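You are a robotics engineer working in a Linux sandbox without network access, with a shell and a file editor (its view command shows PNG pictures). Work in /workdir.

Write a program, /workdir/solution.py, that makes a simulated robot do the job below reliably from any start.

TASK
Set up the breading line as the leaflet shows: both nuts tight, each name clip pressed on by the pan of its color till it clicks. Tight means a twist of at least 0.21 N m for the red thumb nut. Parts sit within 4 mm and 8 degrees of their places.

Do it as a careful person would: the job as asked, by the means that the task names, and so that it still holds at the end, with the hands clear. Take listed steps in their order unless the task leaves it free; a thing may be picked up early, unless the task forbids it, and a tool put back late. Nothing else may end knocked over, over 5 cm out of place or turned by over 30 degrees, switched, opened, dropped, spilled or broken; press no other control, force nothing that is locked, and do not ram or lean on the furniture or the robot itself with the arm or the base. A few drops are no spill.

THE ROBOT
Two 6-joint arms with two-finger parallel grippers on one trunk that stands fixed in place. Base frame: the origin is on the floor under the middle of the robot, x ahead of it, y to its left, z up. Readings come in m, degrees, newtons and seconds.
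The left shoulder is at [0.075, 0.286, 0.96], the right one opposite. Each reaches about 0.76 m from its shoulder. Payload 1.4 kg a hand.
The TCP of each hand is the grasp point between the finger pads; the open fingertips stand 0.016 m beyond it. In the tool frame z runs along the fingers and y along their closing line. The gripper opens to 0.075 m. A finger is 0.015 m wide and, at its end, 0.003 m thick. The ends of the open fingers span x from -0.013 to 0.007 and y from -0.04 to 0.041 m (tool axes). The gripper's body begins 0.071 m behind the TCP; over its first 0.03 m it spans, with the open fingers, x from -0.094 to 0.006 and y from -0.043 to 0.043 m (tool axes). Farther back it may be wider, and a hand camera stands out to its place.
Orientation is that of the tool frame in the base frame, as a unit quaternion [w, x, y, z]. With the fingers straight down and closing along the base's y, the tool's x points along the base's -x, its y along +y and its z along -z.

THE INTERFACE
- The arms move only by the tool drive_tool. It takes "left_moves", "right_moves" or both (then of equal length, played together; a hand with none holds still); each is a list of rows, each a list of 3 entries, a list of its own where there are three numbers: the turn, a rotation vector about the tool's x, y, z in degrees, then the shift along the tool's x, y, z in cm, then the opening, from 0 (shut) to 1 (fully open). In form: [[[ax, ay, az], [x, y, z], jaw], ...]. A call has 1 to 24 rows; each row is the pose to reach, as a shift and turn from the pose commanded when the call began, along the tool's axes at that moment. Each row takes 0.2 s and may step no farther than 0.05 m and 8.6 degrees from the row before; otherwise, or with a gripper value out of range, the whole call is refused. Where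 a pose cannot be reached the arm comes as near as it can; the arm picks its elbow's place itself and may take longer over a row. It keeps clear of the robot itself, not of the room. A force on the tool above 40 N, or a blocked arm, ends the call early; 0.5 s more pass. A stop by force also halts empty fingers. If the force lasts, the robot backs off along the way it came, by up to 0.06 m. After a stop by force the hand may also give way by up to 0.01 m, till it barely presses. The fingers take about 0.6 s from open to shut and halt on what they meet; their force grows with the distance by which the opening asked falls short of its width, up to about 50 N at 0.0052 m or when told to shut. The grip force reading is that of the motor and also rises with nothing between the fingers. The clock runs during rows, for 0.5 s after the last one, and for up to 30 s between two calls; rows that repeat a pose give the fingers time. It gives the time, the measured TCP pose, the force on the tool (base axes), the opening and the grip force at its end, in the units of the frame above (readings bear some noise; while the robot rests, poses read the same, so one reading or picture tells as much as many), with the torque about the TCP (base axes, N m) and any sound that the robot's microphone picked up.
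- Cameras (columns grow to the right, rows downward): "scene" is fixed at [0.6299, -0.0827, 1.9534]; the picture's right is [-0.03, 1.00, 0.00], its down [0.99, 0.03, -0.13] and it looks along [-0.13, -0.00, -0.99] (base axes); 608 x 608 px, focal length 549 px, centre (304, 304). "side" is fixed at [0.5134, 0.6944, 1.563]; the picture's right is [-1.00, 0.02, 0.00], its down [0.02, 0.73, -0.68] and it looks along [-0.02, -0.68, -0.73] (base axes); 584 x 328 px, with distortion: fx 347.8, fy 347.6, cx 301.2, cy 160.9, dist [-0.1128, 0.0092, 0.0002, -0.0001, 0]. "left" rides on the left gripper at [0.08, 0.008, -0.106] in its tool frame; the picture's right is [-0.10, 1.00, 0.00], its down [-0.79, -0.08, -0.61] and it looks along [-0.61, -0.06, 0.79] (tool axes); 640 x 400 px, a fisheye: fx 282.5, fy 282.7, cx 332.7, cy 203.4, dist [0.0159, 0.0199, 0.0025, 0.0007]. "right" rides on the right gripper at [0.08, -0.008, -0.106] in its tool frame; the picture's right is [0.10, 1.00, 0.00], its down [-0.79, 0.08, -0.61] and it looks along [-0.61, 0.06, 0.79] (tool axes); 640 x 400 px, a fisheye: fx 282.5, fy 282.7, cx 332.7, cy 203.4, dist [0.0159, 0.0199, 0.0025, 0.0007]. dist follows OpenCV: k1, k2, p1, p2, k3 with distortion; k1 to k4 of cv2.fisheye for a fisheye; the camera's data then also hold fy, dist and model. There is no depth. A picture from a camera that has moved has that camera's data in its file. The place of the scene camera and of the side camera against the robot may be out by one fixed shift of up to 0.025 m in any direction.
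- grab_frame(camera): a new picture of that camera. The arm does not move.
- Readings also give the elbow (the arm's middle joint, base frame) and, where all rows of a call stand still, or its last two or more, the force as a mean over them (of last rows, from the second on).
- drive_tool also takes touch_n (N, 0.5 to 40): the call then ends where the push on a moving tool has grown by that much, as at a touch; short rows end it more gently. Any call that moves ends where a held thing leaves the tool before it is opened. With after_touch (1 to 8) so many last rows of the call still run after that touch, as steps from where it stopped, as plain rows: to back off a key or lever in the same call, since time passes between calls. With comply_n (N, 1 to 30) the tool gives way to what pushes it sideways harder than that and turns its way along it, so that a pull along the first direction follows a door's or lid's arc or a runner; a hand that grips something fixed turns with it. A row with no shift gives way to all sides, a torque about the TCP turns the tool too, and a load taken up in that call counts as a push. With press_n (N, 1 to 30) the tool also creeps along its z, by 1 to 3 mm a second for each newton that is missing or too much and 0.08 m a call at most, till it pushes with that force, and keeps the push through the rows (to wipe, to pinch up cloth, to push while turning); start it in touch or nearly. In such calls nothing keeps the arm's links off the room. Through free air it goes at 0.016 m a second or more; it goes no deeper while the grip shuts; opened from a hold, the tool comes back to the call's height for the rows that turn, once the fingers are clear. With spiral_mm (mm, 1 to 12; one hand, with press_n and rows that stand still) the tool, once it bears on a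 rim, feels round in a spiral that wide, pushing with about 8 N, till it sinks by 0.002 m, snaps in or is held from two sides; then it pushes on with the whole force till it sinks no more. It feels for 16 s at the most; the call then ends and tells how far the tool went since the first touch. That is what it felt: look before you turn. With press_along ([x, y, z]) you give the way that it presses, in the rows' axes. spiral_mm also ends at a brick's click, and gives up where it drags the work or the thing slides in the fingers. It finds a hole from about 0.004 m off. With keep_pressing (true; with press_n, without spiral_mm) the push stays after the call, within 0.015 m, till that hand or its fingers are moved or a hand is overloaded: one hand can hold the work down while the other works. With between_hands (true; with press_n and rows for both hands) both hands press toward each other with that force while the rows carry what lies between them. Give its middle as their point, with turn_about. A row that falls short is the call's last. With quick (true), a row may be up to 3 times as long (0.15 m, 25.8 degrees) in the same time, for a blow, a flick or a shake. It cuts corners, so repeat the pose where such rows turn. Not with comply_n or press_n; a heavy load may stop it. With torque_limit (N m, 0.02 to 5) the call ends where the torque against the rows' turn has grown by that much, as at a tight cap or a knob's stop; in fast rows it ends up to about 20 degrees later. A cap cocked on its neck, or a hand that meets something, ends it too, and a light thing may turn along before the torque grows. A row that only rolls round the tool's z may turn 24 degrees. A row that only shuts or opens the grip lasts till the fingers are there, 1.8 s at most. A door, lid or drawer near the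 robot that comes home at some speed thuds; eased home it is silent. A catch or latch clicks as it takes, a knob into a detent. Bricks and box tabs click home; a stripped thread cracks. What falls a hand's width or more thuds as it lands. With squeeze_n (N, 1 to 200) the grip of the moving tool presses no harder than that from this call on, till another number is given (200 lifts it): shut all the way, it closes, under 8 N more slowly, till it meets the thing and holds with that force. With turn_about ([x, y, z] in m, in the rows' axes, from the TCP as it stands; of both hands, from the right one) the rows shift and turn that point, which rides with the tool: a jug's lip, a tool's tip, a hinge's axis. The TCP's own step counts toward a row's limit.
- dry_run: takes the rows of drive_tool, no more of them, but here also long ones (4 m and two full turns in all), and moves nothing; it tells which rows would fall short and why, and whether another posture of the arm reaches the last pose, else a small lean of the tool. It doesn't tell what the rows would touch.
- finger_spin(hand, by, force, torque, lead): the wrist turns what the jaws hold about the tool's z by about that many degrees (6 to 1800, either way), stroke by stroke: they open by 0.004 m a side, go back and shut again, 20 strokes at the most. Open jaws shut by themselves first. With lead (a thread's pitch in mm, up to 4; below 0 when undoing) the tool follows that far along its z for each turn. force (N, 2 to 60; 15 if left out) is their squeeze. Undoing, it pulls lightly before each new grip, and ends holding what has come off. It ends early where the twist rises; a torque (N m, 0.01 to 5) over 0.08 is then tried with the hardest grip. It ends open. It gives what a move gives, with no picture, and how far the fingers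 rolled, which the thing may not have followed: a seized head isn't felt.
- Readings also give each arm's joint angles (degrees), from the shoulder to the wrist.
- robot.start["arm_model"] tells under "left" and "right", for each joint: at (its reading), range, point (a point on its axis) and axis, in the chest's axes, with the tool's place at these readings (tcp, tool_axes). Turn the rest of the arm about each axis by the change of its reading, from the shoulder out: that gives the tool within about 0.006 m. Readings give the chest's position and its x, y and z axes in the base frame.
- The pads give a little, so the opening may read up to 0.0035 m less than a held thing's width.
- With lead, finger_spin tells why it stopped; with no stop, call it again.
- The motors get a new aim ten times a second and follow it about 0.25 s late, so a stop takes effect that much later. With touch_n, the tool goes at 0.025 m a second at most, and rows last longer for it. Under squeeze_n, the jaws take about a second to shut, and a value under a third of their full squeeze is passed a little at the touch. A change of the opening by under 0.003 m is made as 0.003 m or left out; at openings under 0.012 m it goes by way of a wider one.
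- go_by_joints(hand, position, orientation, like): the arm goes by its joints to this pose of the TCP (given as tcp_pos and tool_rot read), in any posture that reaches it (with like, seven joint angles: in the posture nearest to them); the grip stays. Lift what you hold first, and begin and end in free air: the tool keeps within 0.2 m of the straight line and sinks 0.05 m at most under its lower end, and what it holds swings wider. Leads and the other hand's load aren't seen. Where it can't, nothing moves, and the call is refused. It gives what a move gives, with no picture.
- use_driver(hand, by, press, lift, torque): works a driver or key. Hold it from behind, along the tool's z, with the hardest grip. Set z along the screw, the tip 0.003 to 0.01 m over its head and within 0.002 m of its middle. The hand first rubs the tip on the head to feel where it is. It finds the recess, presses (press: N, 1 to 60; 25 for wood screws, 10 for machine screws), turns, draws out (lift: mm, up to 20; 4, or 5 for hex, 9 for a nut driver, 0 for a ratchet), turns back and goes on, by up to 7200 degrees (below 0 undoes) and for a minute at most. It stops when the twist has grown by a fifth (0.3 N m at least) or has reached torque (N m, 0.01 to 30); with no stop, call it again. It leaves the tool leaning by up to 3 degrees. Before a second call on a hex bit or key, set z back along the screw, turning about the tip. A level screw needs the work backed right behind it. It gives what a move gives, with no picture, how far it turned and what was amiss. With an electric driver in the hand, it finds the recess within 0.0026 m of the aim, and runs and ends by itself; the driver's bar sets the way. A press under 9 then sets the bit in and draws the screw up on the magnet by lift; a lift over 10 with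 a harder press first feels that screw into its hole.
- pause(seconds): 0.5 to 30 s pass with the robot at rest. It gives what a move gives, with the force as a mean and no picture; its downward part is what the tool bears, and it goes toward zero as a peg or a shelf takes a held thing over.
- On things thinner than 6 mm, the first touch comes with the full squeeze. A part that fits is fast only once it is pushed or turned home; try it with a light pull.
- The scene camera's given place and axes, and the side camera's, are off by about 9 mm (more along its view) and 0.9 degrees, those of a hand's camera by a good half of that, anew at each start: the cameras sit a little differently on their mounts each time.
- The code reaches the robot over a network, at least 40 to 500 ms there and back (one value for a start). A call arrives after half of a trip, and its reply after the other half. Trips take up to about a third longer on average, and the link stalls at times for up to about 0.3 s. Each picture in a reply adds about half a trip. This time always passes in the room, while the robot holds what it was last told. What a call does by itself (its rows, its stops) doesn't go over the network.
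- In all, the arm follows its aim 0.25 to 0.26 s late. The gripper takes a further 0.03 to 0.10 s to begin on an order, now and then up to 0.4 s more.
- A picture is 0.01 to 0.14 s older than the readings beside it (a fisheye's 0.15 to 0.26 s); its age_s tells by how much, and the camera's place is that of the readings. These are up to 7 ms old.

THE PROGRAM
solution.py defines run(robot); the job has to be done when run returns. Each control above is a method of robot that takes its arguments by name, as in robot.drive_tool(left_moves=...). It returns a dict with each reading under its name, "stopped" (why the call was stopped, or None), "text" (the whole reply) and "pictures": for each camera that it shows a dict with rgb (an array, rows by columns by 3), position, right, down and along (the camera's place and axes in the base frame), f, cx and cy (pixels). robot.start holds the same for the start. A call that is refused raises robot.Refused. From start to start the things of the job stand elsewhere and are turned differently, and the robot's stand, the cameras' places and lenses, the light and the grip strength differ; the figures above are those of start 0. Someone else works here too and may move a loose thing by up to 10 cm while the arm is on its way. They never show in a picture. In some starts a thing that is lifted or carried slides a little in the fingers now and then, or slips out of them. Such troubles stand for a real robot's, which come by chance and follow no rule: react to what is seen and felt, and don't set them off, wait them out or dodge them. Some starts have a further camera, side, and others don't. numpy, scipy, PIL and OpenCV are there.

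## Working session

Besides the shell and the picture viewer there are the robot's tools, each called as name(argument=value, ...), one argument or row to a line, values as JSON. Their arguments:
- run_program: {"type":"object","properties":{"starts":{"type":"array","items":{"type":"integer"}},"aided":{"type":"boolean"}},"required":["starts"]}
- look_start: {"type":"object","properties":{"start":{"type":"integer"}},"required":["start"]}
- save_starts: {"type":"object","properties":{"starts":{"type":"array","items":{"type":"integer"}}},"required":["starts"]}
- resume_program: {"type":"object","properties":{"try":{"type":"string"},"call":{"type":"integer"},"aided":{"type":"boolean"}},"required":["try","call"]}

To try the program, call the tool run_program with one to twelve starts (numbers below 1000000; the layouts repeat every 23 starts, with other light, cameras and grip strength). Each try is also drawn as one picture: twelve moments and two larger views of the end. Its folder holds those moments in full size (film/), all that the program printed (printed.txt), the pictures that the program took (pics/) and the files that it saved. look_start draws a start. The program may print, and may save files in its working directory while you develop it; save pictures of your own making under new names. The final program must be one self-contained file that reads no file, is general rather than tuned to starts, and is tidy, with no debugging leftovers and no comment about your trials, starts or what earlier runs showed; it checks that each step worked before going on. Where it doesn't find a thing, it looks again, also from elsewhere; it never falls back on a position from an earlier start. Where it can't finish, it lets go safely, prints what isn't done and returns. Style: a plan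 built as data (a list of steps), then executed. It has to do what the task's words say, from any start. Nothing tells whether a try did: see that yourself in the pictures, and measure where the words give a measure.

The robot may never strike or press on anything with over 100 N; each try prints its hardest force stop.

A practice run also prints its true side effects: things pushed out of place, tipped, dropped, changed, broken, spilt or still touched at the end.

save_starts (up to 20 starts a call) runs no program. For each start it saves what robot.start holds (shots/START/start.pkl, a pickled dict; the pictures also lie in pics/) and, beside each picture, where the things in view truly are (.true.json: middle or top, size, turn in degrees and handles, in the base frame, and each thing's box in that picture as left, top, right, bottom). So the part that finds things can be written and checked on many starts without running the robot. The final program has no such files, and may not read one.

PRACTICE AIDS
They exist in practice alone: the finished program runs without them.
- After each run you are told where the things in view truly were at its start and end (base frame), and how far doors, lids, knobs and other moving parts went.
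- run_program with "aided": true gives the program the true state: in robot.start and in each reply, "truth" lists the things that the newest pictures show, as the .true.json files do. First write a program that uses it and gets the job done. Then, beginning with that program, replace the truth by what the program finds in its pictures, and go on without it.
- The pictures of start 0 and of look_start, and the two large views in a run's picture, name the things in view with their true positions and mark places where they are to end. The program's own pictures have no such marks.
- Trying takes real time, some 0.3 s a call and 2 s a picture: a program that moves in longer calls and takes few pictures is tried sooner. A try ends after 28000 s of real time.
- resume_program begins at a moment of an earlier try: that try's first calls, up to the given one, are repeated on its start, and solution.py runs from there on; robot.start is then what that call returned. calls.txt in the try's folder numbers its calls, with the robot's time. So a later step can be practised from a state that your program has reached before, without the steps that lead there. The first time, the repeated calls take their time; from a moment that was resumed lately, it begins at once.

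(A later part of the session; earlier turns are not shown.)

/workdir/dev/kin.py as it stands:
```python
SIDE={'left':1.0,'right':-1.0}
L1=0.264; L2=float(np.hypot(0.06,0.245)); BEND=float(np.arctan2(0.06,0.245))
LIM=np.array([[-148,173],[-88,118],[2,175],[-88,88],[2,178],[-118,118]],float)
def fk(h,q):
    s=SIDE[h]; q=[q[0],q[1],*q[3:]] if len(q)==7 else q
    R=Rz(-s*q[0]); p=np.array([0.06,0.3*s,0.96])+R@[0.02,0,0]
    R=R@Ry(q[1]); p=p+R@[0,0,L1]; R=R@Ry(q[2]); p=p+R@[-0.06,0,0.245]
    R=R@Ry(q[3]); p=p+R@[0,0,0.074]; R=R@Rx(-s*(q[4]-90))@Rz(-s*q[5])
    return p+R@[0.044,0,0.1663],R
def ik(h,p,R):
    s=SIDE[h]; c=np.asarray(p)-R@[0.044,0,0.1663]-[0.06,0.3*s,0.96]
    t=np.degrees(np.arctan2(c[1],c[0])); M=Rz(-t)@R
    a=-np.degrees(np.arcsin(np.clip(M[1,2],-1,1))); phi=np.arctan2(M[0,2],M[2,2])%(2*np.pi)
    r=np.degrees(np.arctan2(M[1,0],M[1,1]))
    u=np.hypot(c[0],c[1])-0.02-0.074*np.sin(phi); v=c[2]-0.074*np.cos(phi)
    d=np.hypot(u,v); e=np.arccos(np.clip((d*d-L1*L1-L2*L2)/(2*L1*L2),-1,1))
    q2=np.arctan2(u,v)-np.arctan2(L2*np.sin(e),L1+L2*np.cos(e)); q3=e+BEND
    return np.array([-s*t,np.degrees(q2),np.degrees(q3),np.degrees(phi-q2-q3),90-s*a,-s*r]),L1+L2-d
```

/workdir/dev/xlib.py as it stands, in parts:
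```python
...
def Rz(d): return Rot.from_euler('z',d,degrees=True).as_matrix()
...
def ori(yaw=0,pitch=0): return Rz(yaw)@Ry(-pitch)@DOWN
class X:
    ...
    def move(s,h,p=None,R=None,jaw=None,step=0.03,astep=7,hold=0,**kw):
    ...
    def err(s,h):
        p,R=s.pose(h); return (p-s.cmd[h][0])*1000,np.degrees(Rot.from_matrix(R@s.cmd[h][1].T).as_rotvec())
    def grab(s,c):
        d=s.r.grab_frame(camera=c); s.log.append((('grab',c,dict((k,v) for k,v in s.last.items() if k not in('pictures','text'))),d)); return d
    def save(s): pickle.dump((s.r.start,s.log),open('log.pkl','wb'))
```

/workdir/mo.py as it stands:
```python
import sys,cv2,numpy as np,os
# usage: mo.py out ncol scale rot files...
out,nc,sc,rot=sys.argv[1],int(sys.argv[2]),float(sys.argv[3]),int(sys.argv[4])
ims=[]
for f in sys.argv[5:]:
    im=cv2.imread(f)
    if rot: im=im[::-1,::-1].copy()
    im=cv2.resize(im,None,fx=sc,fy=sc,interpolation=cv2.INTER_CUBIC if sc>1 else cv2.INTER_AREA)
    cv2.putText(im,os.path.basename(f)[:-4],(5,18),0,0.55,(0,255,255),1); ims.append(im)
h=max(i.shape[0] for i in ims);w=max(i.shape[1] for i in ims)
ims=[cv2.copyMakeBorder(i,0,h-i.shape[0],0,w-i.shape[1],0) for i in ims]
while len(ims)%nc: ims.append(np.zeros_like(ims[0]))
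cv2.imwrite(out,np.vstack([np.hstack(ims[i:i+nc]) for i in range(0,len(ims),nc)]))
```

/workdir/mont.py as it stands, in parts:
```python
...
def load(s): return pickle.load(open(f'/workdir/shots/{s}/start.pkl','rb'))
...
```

View /workdir/v/m0.png

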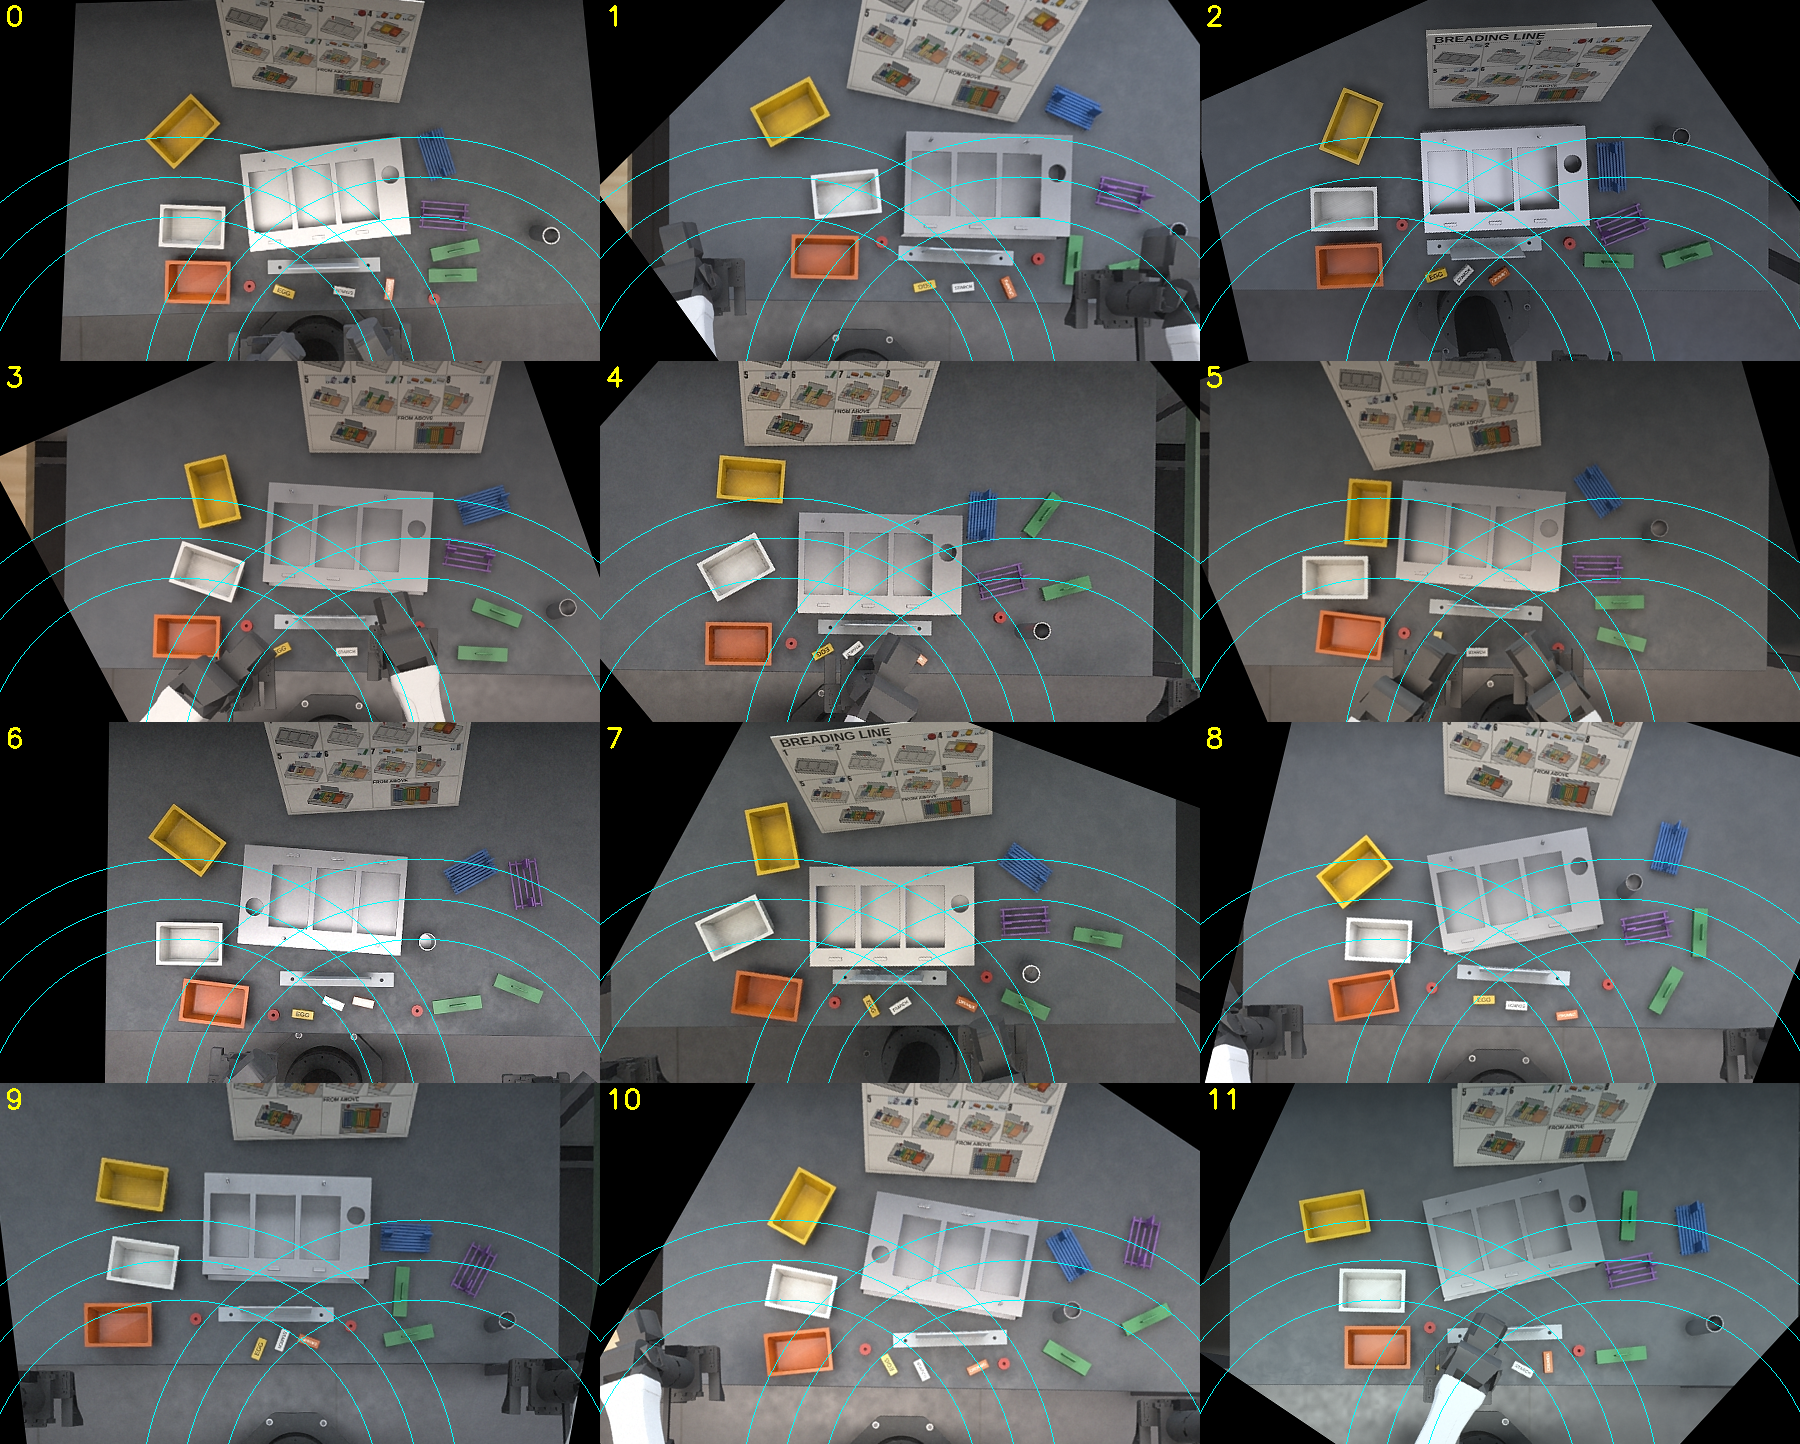

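View /workdir/v/m1.png

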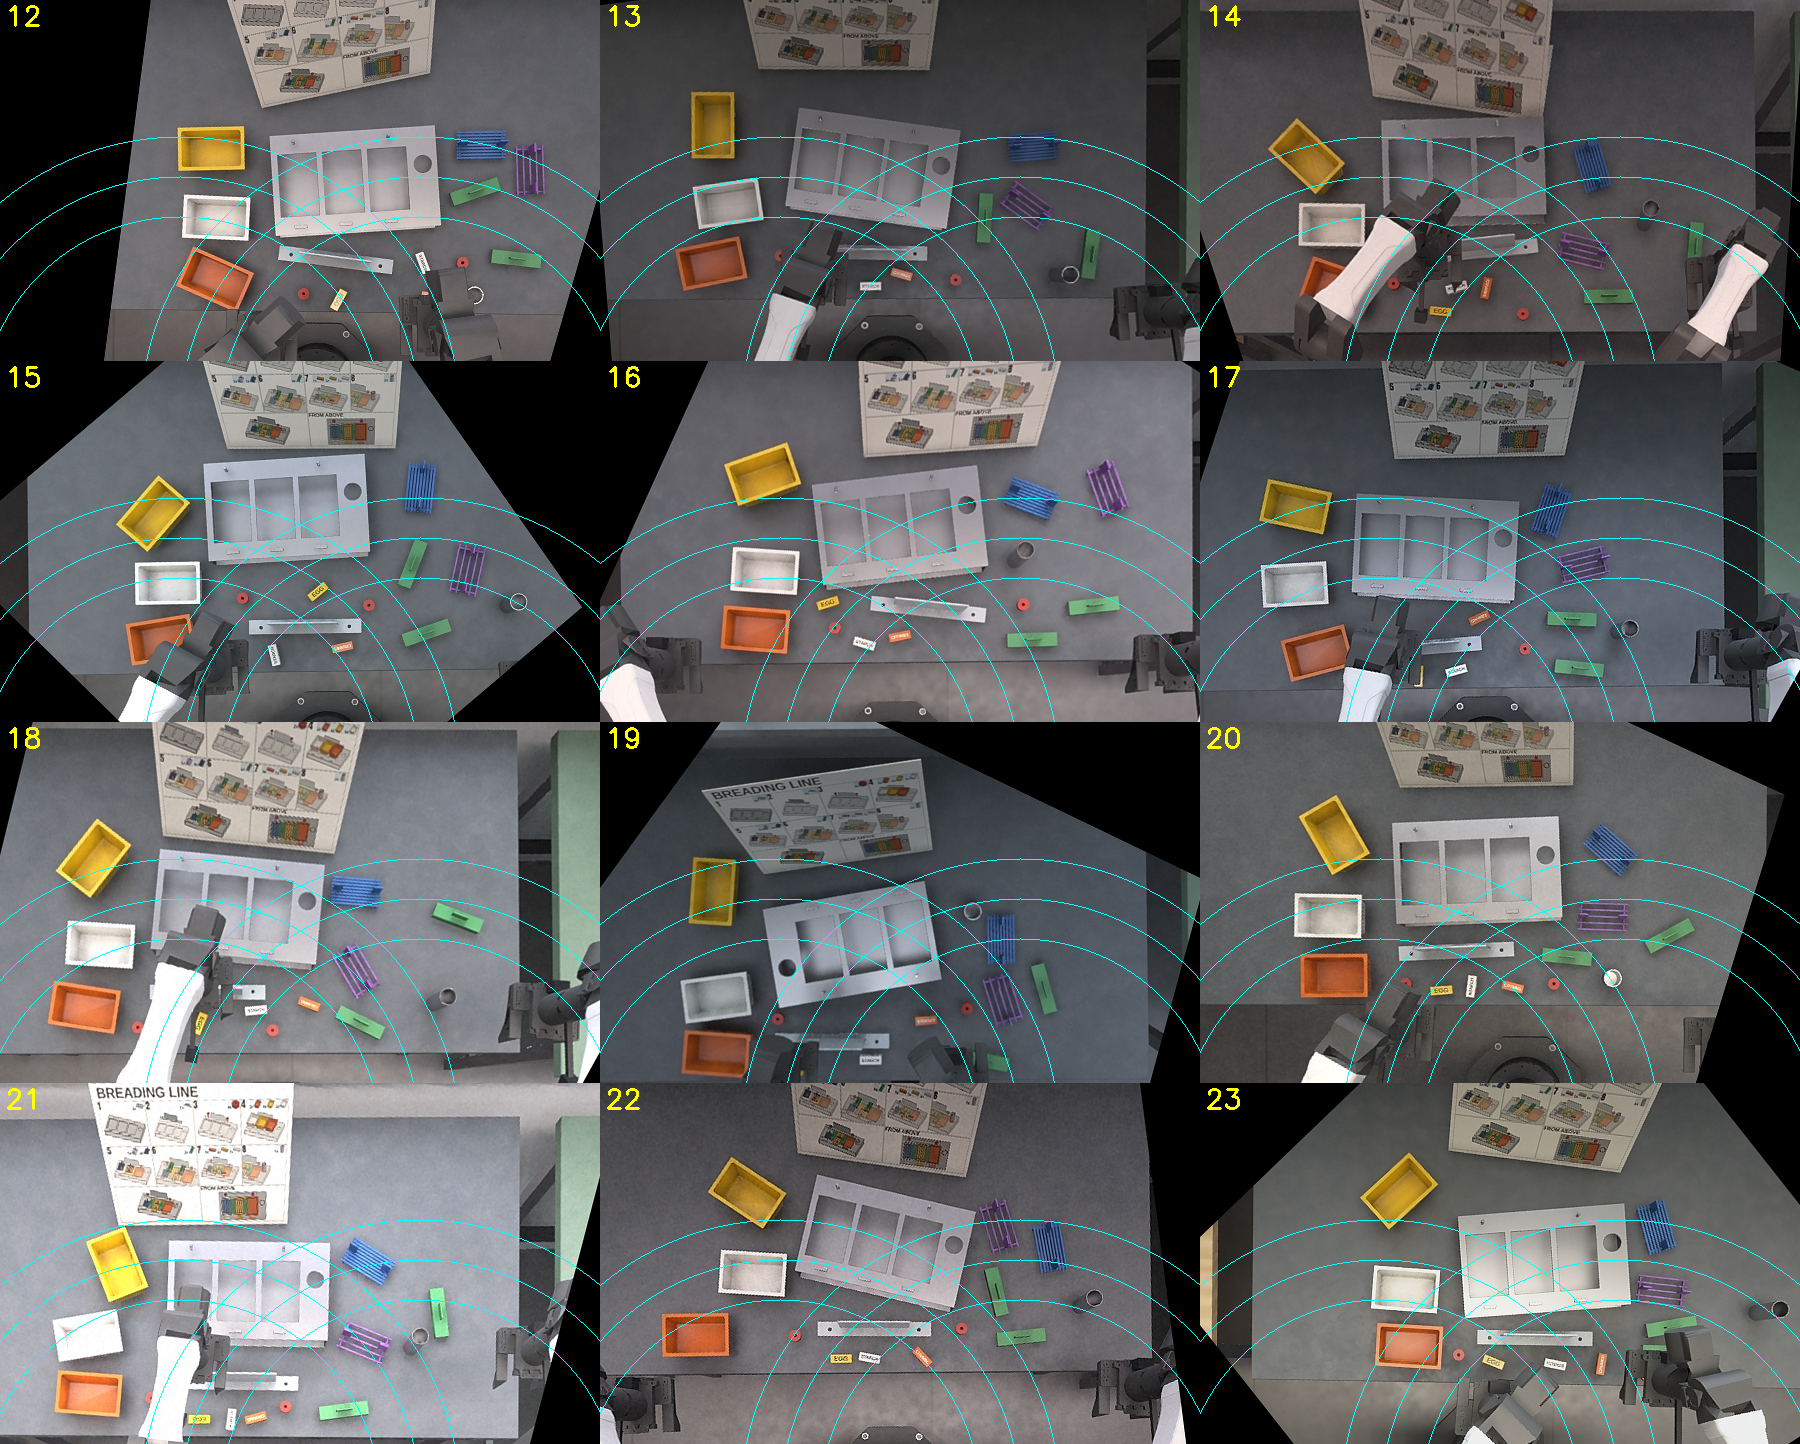

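```bash
cd /workdir; cat > dev/e1.py <<'E'
def run(robot):
    x=X(robot)
    x.move('left',[0.5,0.3,1.0],ori(0,40))
    for z,xx in ((0.98,0.71),(0.9,0.70)):
      for y in (0.36,0.26,0.16):
        x.move('left',[xx-(0.02 if y<0.2 else 0),y,z],ori(0,48)); x.grab('left')
    x.move('left',[0.68,0.3,0.97],ori(0,60))
    for roll,ys in((90,(0.42,0.34,0.26)),(-90,(0.24,0.16,0.08))):
      for z,xx,pit in((1.0,0.79,70),(0.93,0.78,65),(0.87,0.75,60)):
        for y in ys:
            R=ori(0,pit)@Rz(roll); p=np.array([xx,y,z])
            while ik('left',p,R)[1]<0.004: p[0]-=0.005
            d=x.move('left',p,R); x.grab('left'); print(p,x.err('left'),d['stopped'])
      x.move('left',[0.68,0.3,0.97],ori(0,60))
    x.save()
E
cat dev/xlib.py dev/kin.py dev/e1.py > solution.py; python3 -c "
exec(open('solution.py').read())
print(ori(0,60)@Rz(90))"
```

```text
[[-0.     0.5    0.866]
 [ 1.     0.     0.   ]
 [-0.     0.866 -0.5  ]]
```

run_program(
  starts=[21],
)

```text
start 21: the program ran to its end; ended at 65 s after 52 calls; force stops 0; side effects: none; picture: runs/005_start21/film.png
truly, at the start (base frame, m): breading frame middle [0.571, 0.168, 0.778], turned -91.0 degrees; white breading pan middle [0.464, 0.555, 0.765], turned 10.0 degrees; yellow breading pan middle [0.638, 0.485, 0.765], turned -68.0 degrees; orange breading pan middle [0.324, 0.551, 0.765], turned -4.0 degrees; sifting grid middle [0.664, -0.127, 0.761], turned 148.0 degrees; draining grid middle [0.463, -0.118, 0.761], turned 158.0 degrees; drip bridge middle [0.536, -0.301, 0.755], turned -83.0 degrees; drip bridge middle [0.294, -0.069, 0.755], turned -172.0 degrees; fork cup middle [0.453, -0.235, 0.782], turned 120.0 degrees; splash guard middle [0.363, 0.183,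 0.777], turned -91.0 degrees; starch name clip middle [0.271, 0.207, 0.747], turned 174.0 degrees; egg name clip middle [0.27, 0.286, 0.747], turned 91.0 degrees; crumbs name clip middle [0.275, 0.147, 0.747], turned 106.0 degrees; red thumb nut middle [0.321, 0.404, 0.748], turned -36.0 degrees; red thumb nut middle [0.302, 0.074, 0.748], turned 37.0 degrees
truly, at the end (base frame, m): breading frame middle [0.571, 0.168, 0.778], turned -91.0 degrees; white breading pan middle [0.464, 0.555, 0.765], turned 10.0 degrees; yellow breading pan middle [0.638, 0.485, 0.765], turned -68.0 degrees; orange breading pan middle [0.324, 0.551, 0.765], turned -4.0 degrees; sifting grid middle [0.664, -0.127, 0.761], turned 148.0 degrees; draining grid middle [0.463, -0.118, 0.761], turned 158.0 degrees; drip bridge middle [0.536, -0.301, 0.755], turned -83.0 degrees; drip bridge middle [0.294, -0.069, 0.755], turned -172.0 degrees; fork cup middle [0.453, -0.235, 0.782], turned 120.0 degrees; splash guard middle [0.363, 0.183, 0.777], turned -91.0 degrees; starch name clip middle [0.271, 0.207, 0.747], turned 174.0 degrees; egg name clip middle [0.27, 0.286, 0.747], turned 91.0 degrees; crumbs name clip middle [0.275, 0.147, 0.747], turned 106.0 degrees; red thumb nut middle [0.321, 0.404, 0.748], turned -36.0 degrees; red thumb nut middle [0.302, 0.074, 0.748], turned 37.0 degrees; breading line leaflet middle [0.854, 0.284, 0.873], turned -89.0 degrees
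[0.79 0.42 1.  ] (array([-23.6,  -7. ,   2.1]), array([-2.2571,  1.3834,  1.387 ])) None
[0.79 0.34 1.  ] (array([-16.8,  -9.4,   7.8]), array([ 0.2857,  0.3944, -1.6796])) None
[0.79 0.26 1.  ] (array([-18. ,  -8.6,  15.3]), array([ 0.1263, -1.0659, -1.5929])) None
[0.78 0.42 0.93] (array([-18. ,  -2.4,  22.3]), array([-0.0567, -0.8064,  1.5975])) None
[0.78 0.34 0.93] (array([-16.1,  -8.9,   9. ]), array([ 0.3238,  0.4054, -1.7141])) None
[0.78 0.26 0.93] (array([-19.4,  -7.8,  13.8]), array([ 0.212 , -0.6504, -1.6893])) None
[0.75 0.42 0.87] (array([-19.2,  -2.1,   0.5]), array([-0.4706,  0.9929,  1.788 ])) None
[0.75 0.34 0.87] (array([-16.8,  -8.4,  -7.1]), array([ 0.0572,  1.6861, -1.5575])) None
[0.75 0.26 0.87] (array([-18.6,  -8.1,   3.6]), array([-0.013 ,  0.088 , -1.5984])) None
[0.79 0.24 1.  ] (array([-23.5,  -1. ,   2.2]), array([ 1.235 ,  1.6757, -0.916 ])) None
[0.79 0.16 1.  ] (array([-19.7,  -7.2,  15.4]), array([ 0.2126, -0.8869, -1.4339])) None
[0.775 0.08  1.   ] (array([-19.5,  -8.7,  15.2]), array([-0.1392, -0.7078, -1.7796])) None
[0.78 0.24 0.93] (array([-17.4,  -1.7, -15.4]), array([-0.2991,  2.4056,  1.826 ])) None
[0.78 0.16 0.93] (array([-19.7,  -8.1,   8.7]), array([ 0.1438, -0.5824, -1.7335])) None
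[0.775 0.08  0.93 ] (array([-18.2,  -8.5,  15.1]), array([-0.1731, -0.9865, -1.8397])) None
[0.75 0.24 0.87] (array([-21.7,  -1.4, -26.2]), array([-0.0977,  3.8977,  1.6281])) None
[0.75 0.16 0.87] (array([-22.8,  -7.4,  -7.6]), array([ 0.2894,  1.0328, -1.7977])) None
[0.75 0.08 0.87] (array([-18.7,  -8.2,  16.5]), array([-0.4043, -1.1076, -1.7302])) None
```

```bash
cd /workdir; cat > dev/cam.py <<'E'
def proj(p,P):
    D=np.asarray(P)-p['position']; x=D@p['right'];y=D@p['down'];z=D@p['along']
    if p.get('model')=='fisheye':
        r=np.hypot(x,y)+1e-12;t=np.arctan2(r,z);k=p['dist'];t2=t*t
        td=t*(1+t2*(k[0]+t2*(k[1]+t2*(k[2]+t2*k[3]))))
        return np.stack([p['cx']+p['f']*td*x/r,p['cy']+p['fy']*td*y/r],-1)
    x=x/z;y=y/z
    if 'dist' in p:
        k=p['dist'];r2=x*x+y*y;g=1+r2*(k[0]+r2*(k[1]+r2*k[4]))
        x,y=x*g+2*k[2]*x*y+k[3]*(r2+2*x*x),y*g+k[2]*(r2+2*y*y)+2*k[3]*x*y
    return np.stack([p['cx']+p['f']*x,p['cy']+p.get('fy',p['f'])*y],-1)
def plane(p,o,u,v,w,h,res):
    a,b=np.meshgrid(np.arange(-w/2,w/2,res),np.arange(-h/2,h/2,res))
    uv=proj(p,np.array(o)+a[...,None]*np.array(u)+b[...,None]*np.array(v)).astype('f4')
    return cv2.remap(p['rgb'],uv[...,0],uv[...,1],cv2.INTER_CUBIC)
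E
cat > t.py <<'E'
exec(open('dev/xlib.py').read()); exec(open('dev/cam.py').read())
st,log=pickle.load(open('runs/005_start21/log.pkl','rb'))
ims=[]
for tag,d in log:
    if tag[0]=='grab':
        im=plane(d['pictures']['left'],[0.845,0.27,0.873],[0,-1,0],[-0.6,0,-0.8],0.52,0.38,0.0005)
        ims.append(im); cv2.imwrite(f'v/L{len(ims)-1:02d}.png',np.clip(im[...,::-1]*1.3,0,255).astype('u1'))
E
python3 t.py; python3 mo.py v/a.png 6 0.3 0 v/L*.png
```

```text
(no output)
```

View /workdir/v/a.png

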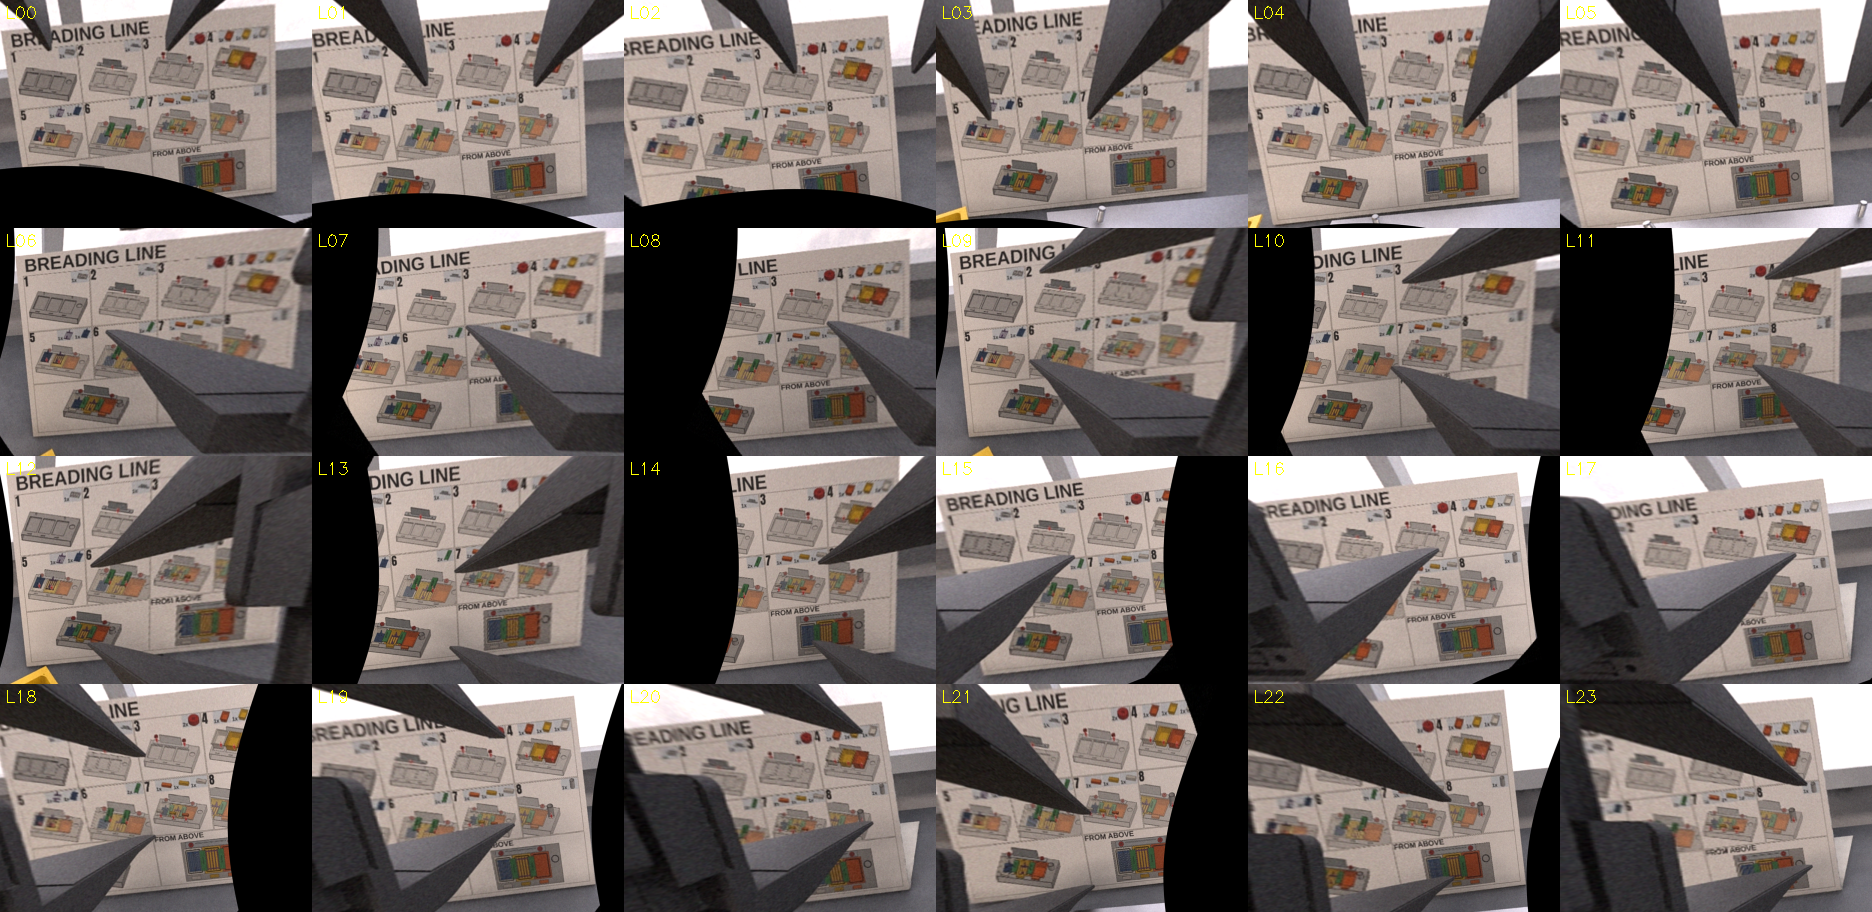

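```bash
cd /workdir; cat > t.py <<'E'
import cv2,numpy as np,glob
ims=[cv2.imread(f) for f in sorted(glob.glob('v/L*.png'))]
ref=ims[4]
sift=cv2.SIFT_create(4000)
def feat(im): return sift.detectAndCompute(cv2.cvtColor(im,cv2.COLOR_BGR2GRAY),None)
F=[feat(i) for i in ims]
def H(a,b):
    m=[x for x,y in cv2.BFMatcher().knnMatch(F[a][1],F[b][1],k=2) if x.distance<0.8*y.distance]
    h,k=cv2.findHomography(np.float32([F[a][0][x.queryIdx].pt for x in m]),np.float32([F[b][0][x.trainIdx].pt for x in m]),cv2.RANSAC,3)
    return h,k.sum()
S=np.diag([1.8,1.8,1])@np.vstack([cv2.getRotationMatrix2D((520,380),-5,1),[0,0,1]])
W=[];M=[]
for i in range(len(ims)):
    h,n=H(i,3)
    if n<25: continue
    w=cv2.warpPerspective(ims[i],S@h,(1872,1368),flags=cv2.INTER_CUBIC).astype('f4');W.append(w)
W=np.array(W);g=W.mean(-1)
ok=np.array([cv2.erode((cv2.medianBlur(cv2.resize(x,None,fx=.125,fy=.125).astype('u1'),21)>125).astype('u1'),np.ones((5,5))) for x in g])
ok=np.array([cv2.resize(o,(1872,1368)) for o in ok]).astype('f4')
ref=(W*ok[...,None]).sum(0)/(ok.sum(0)[...,None]+1e-6)
dis=cv2.DISOpticalFlow_create(2); X,Y=np.meshgrid(np.arange(1872,dtype='f4'),np.arange(1368,dtype='f4'))
for it in range(2):
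  acc=0;ws=0
  for w,o in zip(W,ok):
    a=np.clip(ref.mean(-1),0,255).astype('u1');b=np.clip(w.mean(-1),0,255).astype('u1')
    f=dis.calc(a,b,None);f=cv2.GaussianBlur(f*o[...,None],(0,0),25)/(cv2.GaussianBlur(o,(0,0),25)[...,None]+1e-3)
    w=cv2.remap(w,X+f[...,0],Y+f[...,1],cv2.INTER_CUBIC)
    gg=w.mean(-1);sh=cv2.GaussianBlur((gg-cv2.GaussianBlur(gg,(0,0),3))**2,(0,0),40)
    e=cv2.GaussianBlur(np.abs(w-ref).mean(-1),(0,0),15)
    k=o*sh**3*np.exp(-(e/18)**2)+1e-12;acc=acc+w*k[...,None];ws=ws+k
  ref=acc/ws[...,None]
out=ref+1.2*(ref-cv2.GaussianBlur(ref,(0,0),3))
cv2.imwrite('v/leaflet.png',np.clip(out,0,255).astype('u1'))
E
python3 t.py
```

```text
(no output)
```

View /workdir/v/leaflet.png

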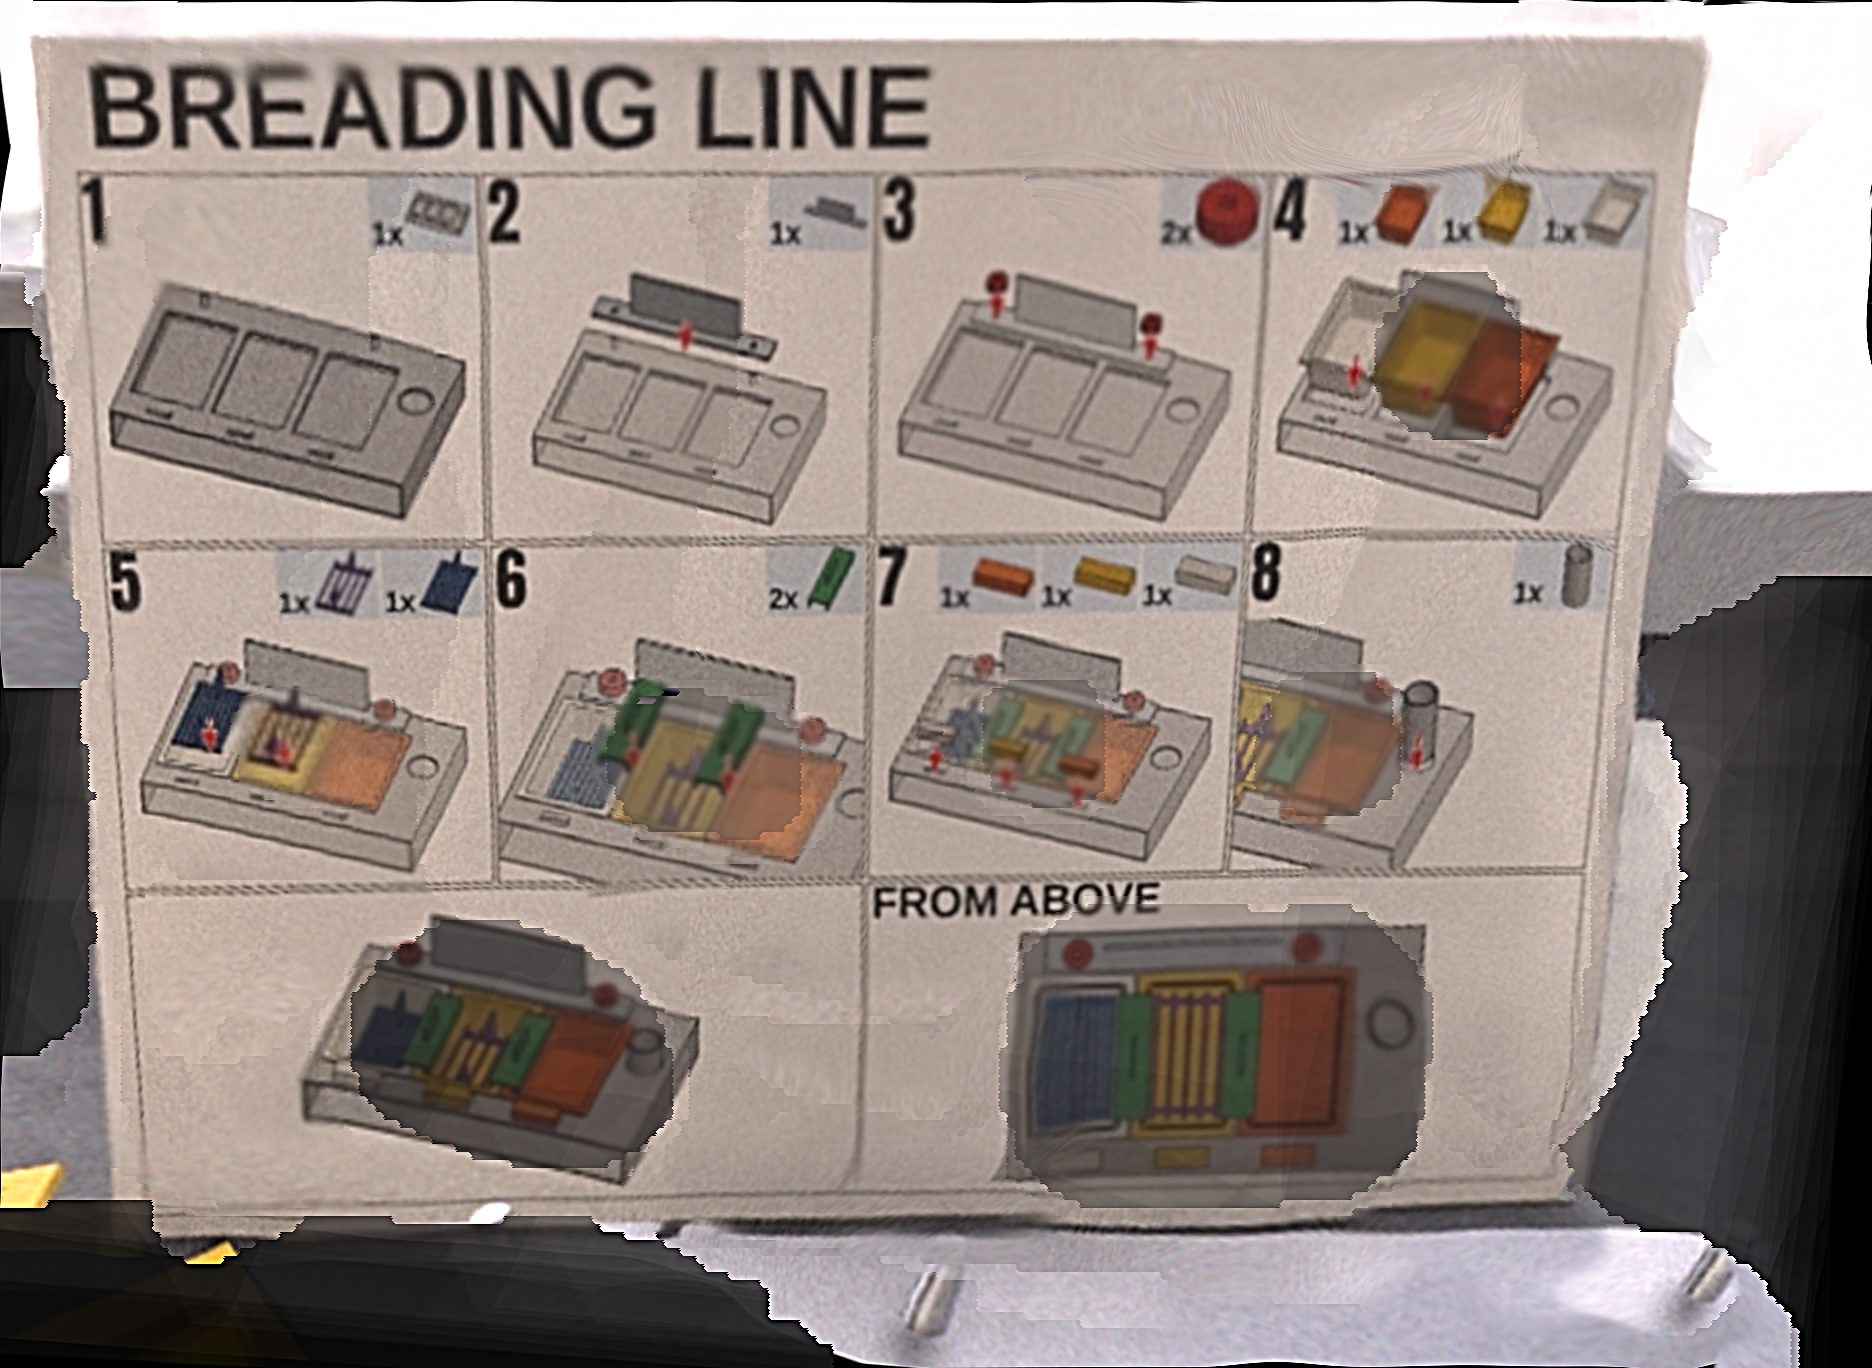

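```bash
cd /workdir; cat > dev/e1.py <<'E'
def run(robot):
    x=X(robot)
    def look(h,P,views):
        for yaw,pit,up in views:
            R=ori(yaw,pit); p=np.array(P)-R[:,2]*up+[0,0,0.0]
            q,m=ik(h,p,R)
            if m<0.003 or (q<LIM[:,0]).any() or (q>LIM[:,1]).any(): print('skip',P,yaw,pit,q,m); continue
            x.move(h,p,R); x.grab(h)
        x.move(h,x.cmd[h][0]+[0,0,0.06])
    x.move('left',[0.35,0.3,0.95])
    look('left',[0.27,0.286,0.754],[(0,0,0.03),(70,0,0.03),(0,25,0.04)])
    look('left',[0.271,0.207,0.754],[(0,0,0.03),(0,28,0.03)])
    look('left',[0.321,0.404,0.756],[(0,-20,0.04),(0,0,0.03),(0,28,0.03)])
    look('left',[0.324,0.551,0.79],[(45,-20,0.07),(0,0,0.05),(90,0,0.05),(30,25,0.05)])
    x.move('left',[0.35,0.3,0.93],ori())
    look('left',[0.363,0.183,0.815],[(0,-20,0.05),(0,10,0.04),(-90,0,0.04),(70,0,0.04)])
    look('left',[0.363,0.30,0.77],[(0,-15,0.05),(-90,0,0.06)])
    x.move('left',[0.42,0.25,0.92],ori())
    look('left',[0.48,0.29,0.80],[(0,0,0.03),(0,30,0.03),(-60,0,0.04)])
    look('left',[0.57,0.2,0.80],[(0,10,0.14),(0,25,0.05),(-70,25,0.05)])
    look('left',[0.66,0.29,0.82],[(0,40,0.04)])
    look('left',[0.6,0.02,0.80],[(-30,40,0.05)])
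    x.move('left',[0.3,0.42,0.97],ori())
    x.move('right',[0.3,-0.1,0.93],ori())
    look('right',[0.294,-0.069,0.77],[(0,-20,0.04),(0,0,0.03),(0,25,0.03),(90,0,0.03),(90,25,0.03)])
    x.move('right',[0.42,-0.11,0.9],ori())
    look('right',[0.463,-0.118,0.78],[(0,-10,0.05),(0,20,0.04),(70,0,0.04),(70,25,0.04)])
    x.move('right',[0.45,-0.2,0.93],ori())
    look('right',[0.453,-0.235,0.825],[(0,-20,0.05),(0,20,0.03)])
    look('right',[0.664,-0.127,0.78],[(0,35,0.08),(10,40,0.05)])
    look('right',[0.52,0.0,0.80],[(50,25,0.08),(60,35,0.06)])
    x.save()
E
cat dev/xlib.py dev/kin.py dev/e1.py > solution.py
```

```text
(no output)
```

run_program(
  starts=[21],
)

```text
start 21: the program ran to its end; ended at 142 s after 96 calls; force stops 0; side effects: none; picture: runs/006_start21/film.png
truly, at the start (base frame, m): breading frame middle [0.571, 0.168, 0.778], turned -91.0 degrees; white breading pan middle [0.464, 0.555, 0.765], turned 10.0 degrees; yellow breading pan middle [0.638, 0.485, 0.765], turned -68.0 degrees; orange breading pan middle [0.324, 0.551, 0.765], turned -4.0 degrees; sifting grid middle [0.664, -0.127, 0.761], turned 148.0 degrees; draining grid middle [0.463, -0.118, 0.761], turned 158.0 degrees; drip bridge middle [0.536, -0.301, 0.755], turned -83.0 degrees; drip bridge middle [0.294, -0.069, 0.755], turned -172.0 degrees; fork cup middle [0.453, -0.235, 0.782], turned 120.0 degrees; splash guard middle [0.363, 0.183, 0.777], turned -91.0 degrees; starch name clip middle [0.271, 0.207, 0.747], turned 174.0 degrees; egg name clip middle [0.27, 0.286, 0.747], turned 91.0 degrees; crumbs name clip middle [0.275, 0.147, 0.747], turned 106.0 degrees; red thumb nut middle [0.321, 0.404, 0.748], turned -36.0 degrees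; red thumb nut middle [0.302, 0.074, 0.748], turned 37.0 degrees
truly, at the end (base frame, m): breading frame middle [0.571, 0.168, 0.778], turned -91.0 degrees; white breading pan middle [0.464, 0.555, 0.765], turned 10.0 degrees; yellow breading pan middle [0.638, 0.485, 0.765], turned -68.0 degrees; orange breading pan middle [0.292, 0.573, 0.765], turned 5.0 degrees; sifting grid middle [0.664, -0.127, 0.761], turned 148.0 degrees; draining grid middle [0.463, -0.118, 0.761], turned 158.0 degrees; drip bridge middle [0.536, -0.301, 0.755], turned -83.0 degrees; drip bridge middle [0.294, -0.069, 0.755], turned -172.0 degrees; fork cup middle [0.453, -0.235, 0.782], turned 120.0 degrees; splash guard middle [0.363, 0.183, 0.777], turned -91.0 degrees; starch name clip middle [0.271, 0.207, 0.747], turned 174.0 degrees; egg name clip middle [0.27, 0.286, 0.747], turned 91.0 degrees; crumbs name clip middle [0.275, 0.147, 0.747], turned 106.0 degrees; red thumb nut middle [0.321, 0.404, 0.748], turned -36.0 degrees; red thumb nut middle [0.302, 0.074, 0.748], turned 37.0 degrees
skip [0.324, 0.551, 0.79] 45 -20 [-43.9171  65.1302  39.6501  95.2164  89.6297   1.0176] 0.01311236556405626
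skip [0.57, 0.2, 0.8] 0 10 [11.3068 65.042  13.7608 91.3875 91.9511 11.1393] -0.010370660291689981
skip [0.463, -0.118, 0.78] 0 -10 [20.6121 79.0609 13.7608 96.5499 86.4953 20.3248] -0.002217261595797382
skip [0.453, -0.235, 0.825] 0 -20 [  7.2869  76.6522  13.7608 109.4381  87.5137   6.8518] -0.015723177842508207
```

```bash
cd /workdir; ls runs; ls runs/006*/pics/*.png | wc -l; f=($(ls runs/006*/pics/*.png | grep -v 000_)); python3 mo.py v/a.png 3 1 1 ${f[@]:0:12};  python3 mo.py v/b.png 3 1 1 ${f[@]:12:15};  python3 mo.py v/c.png 3 1 1 ${f[@]:27}
```

```text
003_start6
004_start0
005_start21
006_start21
41
```

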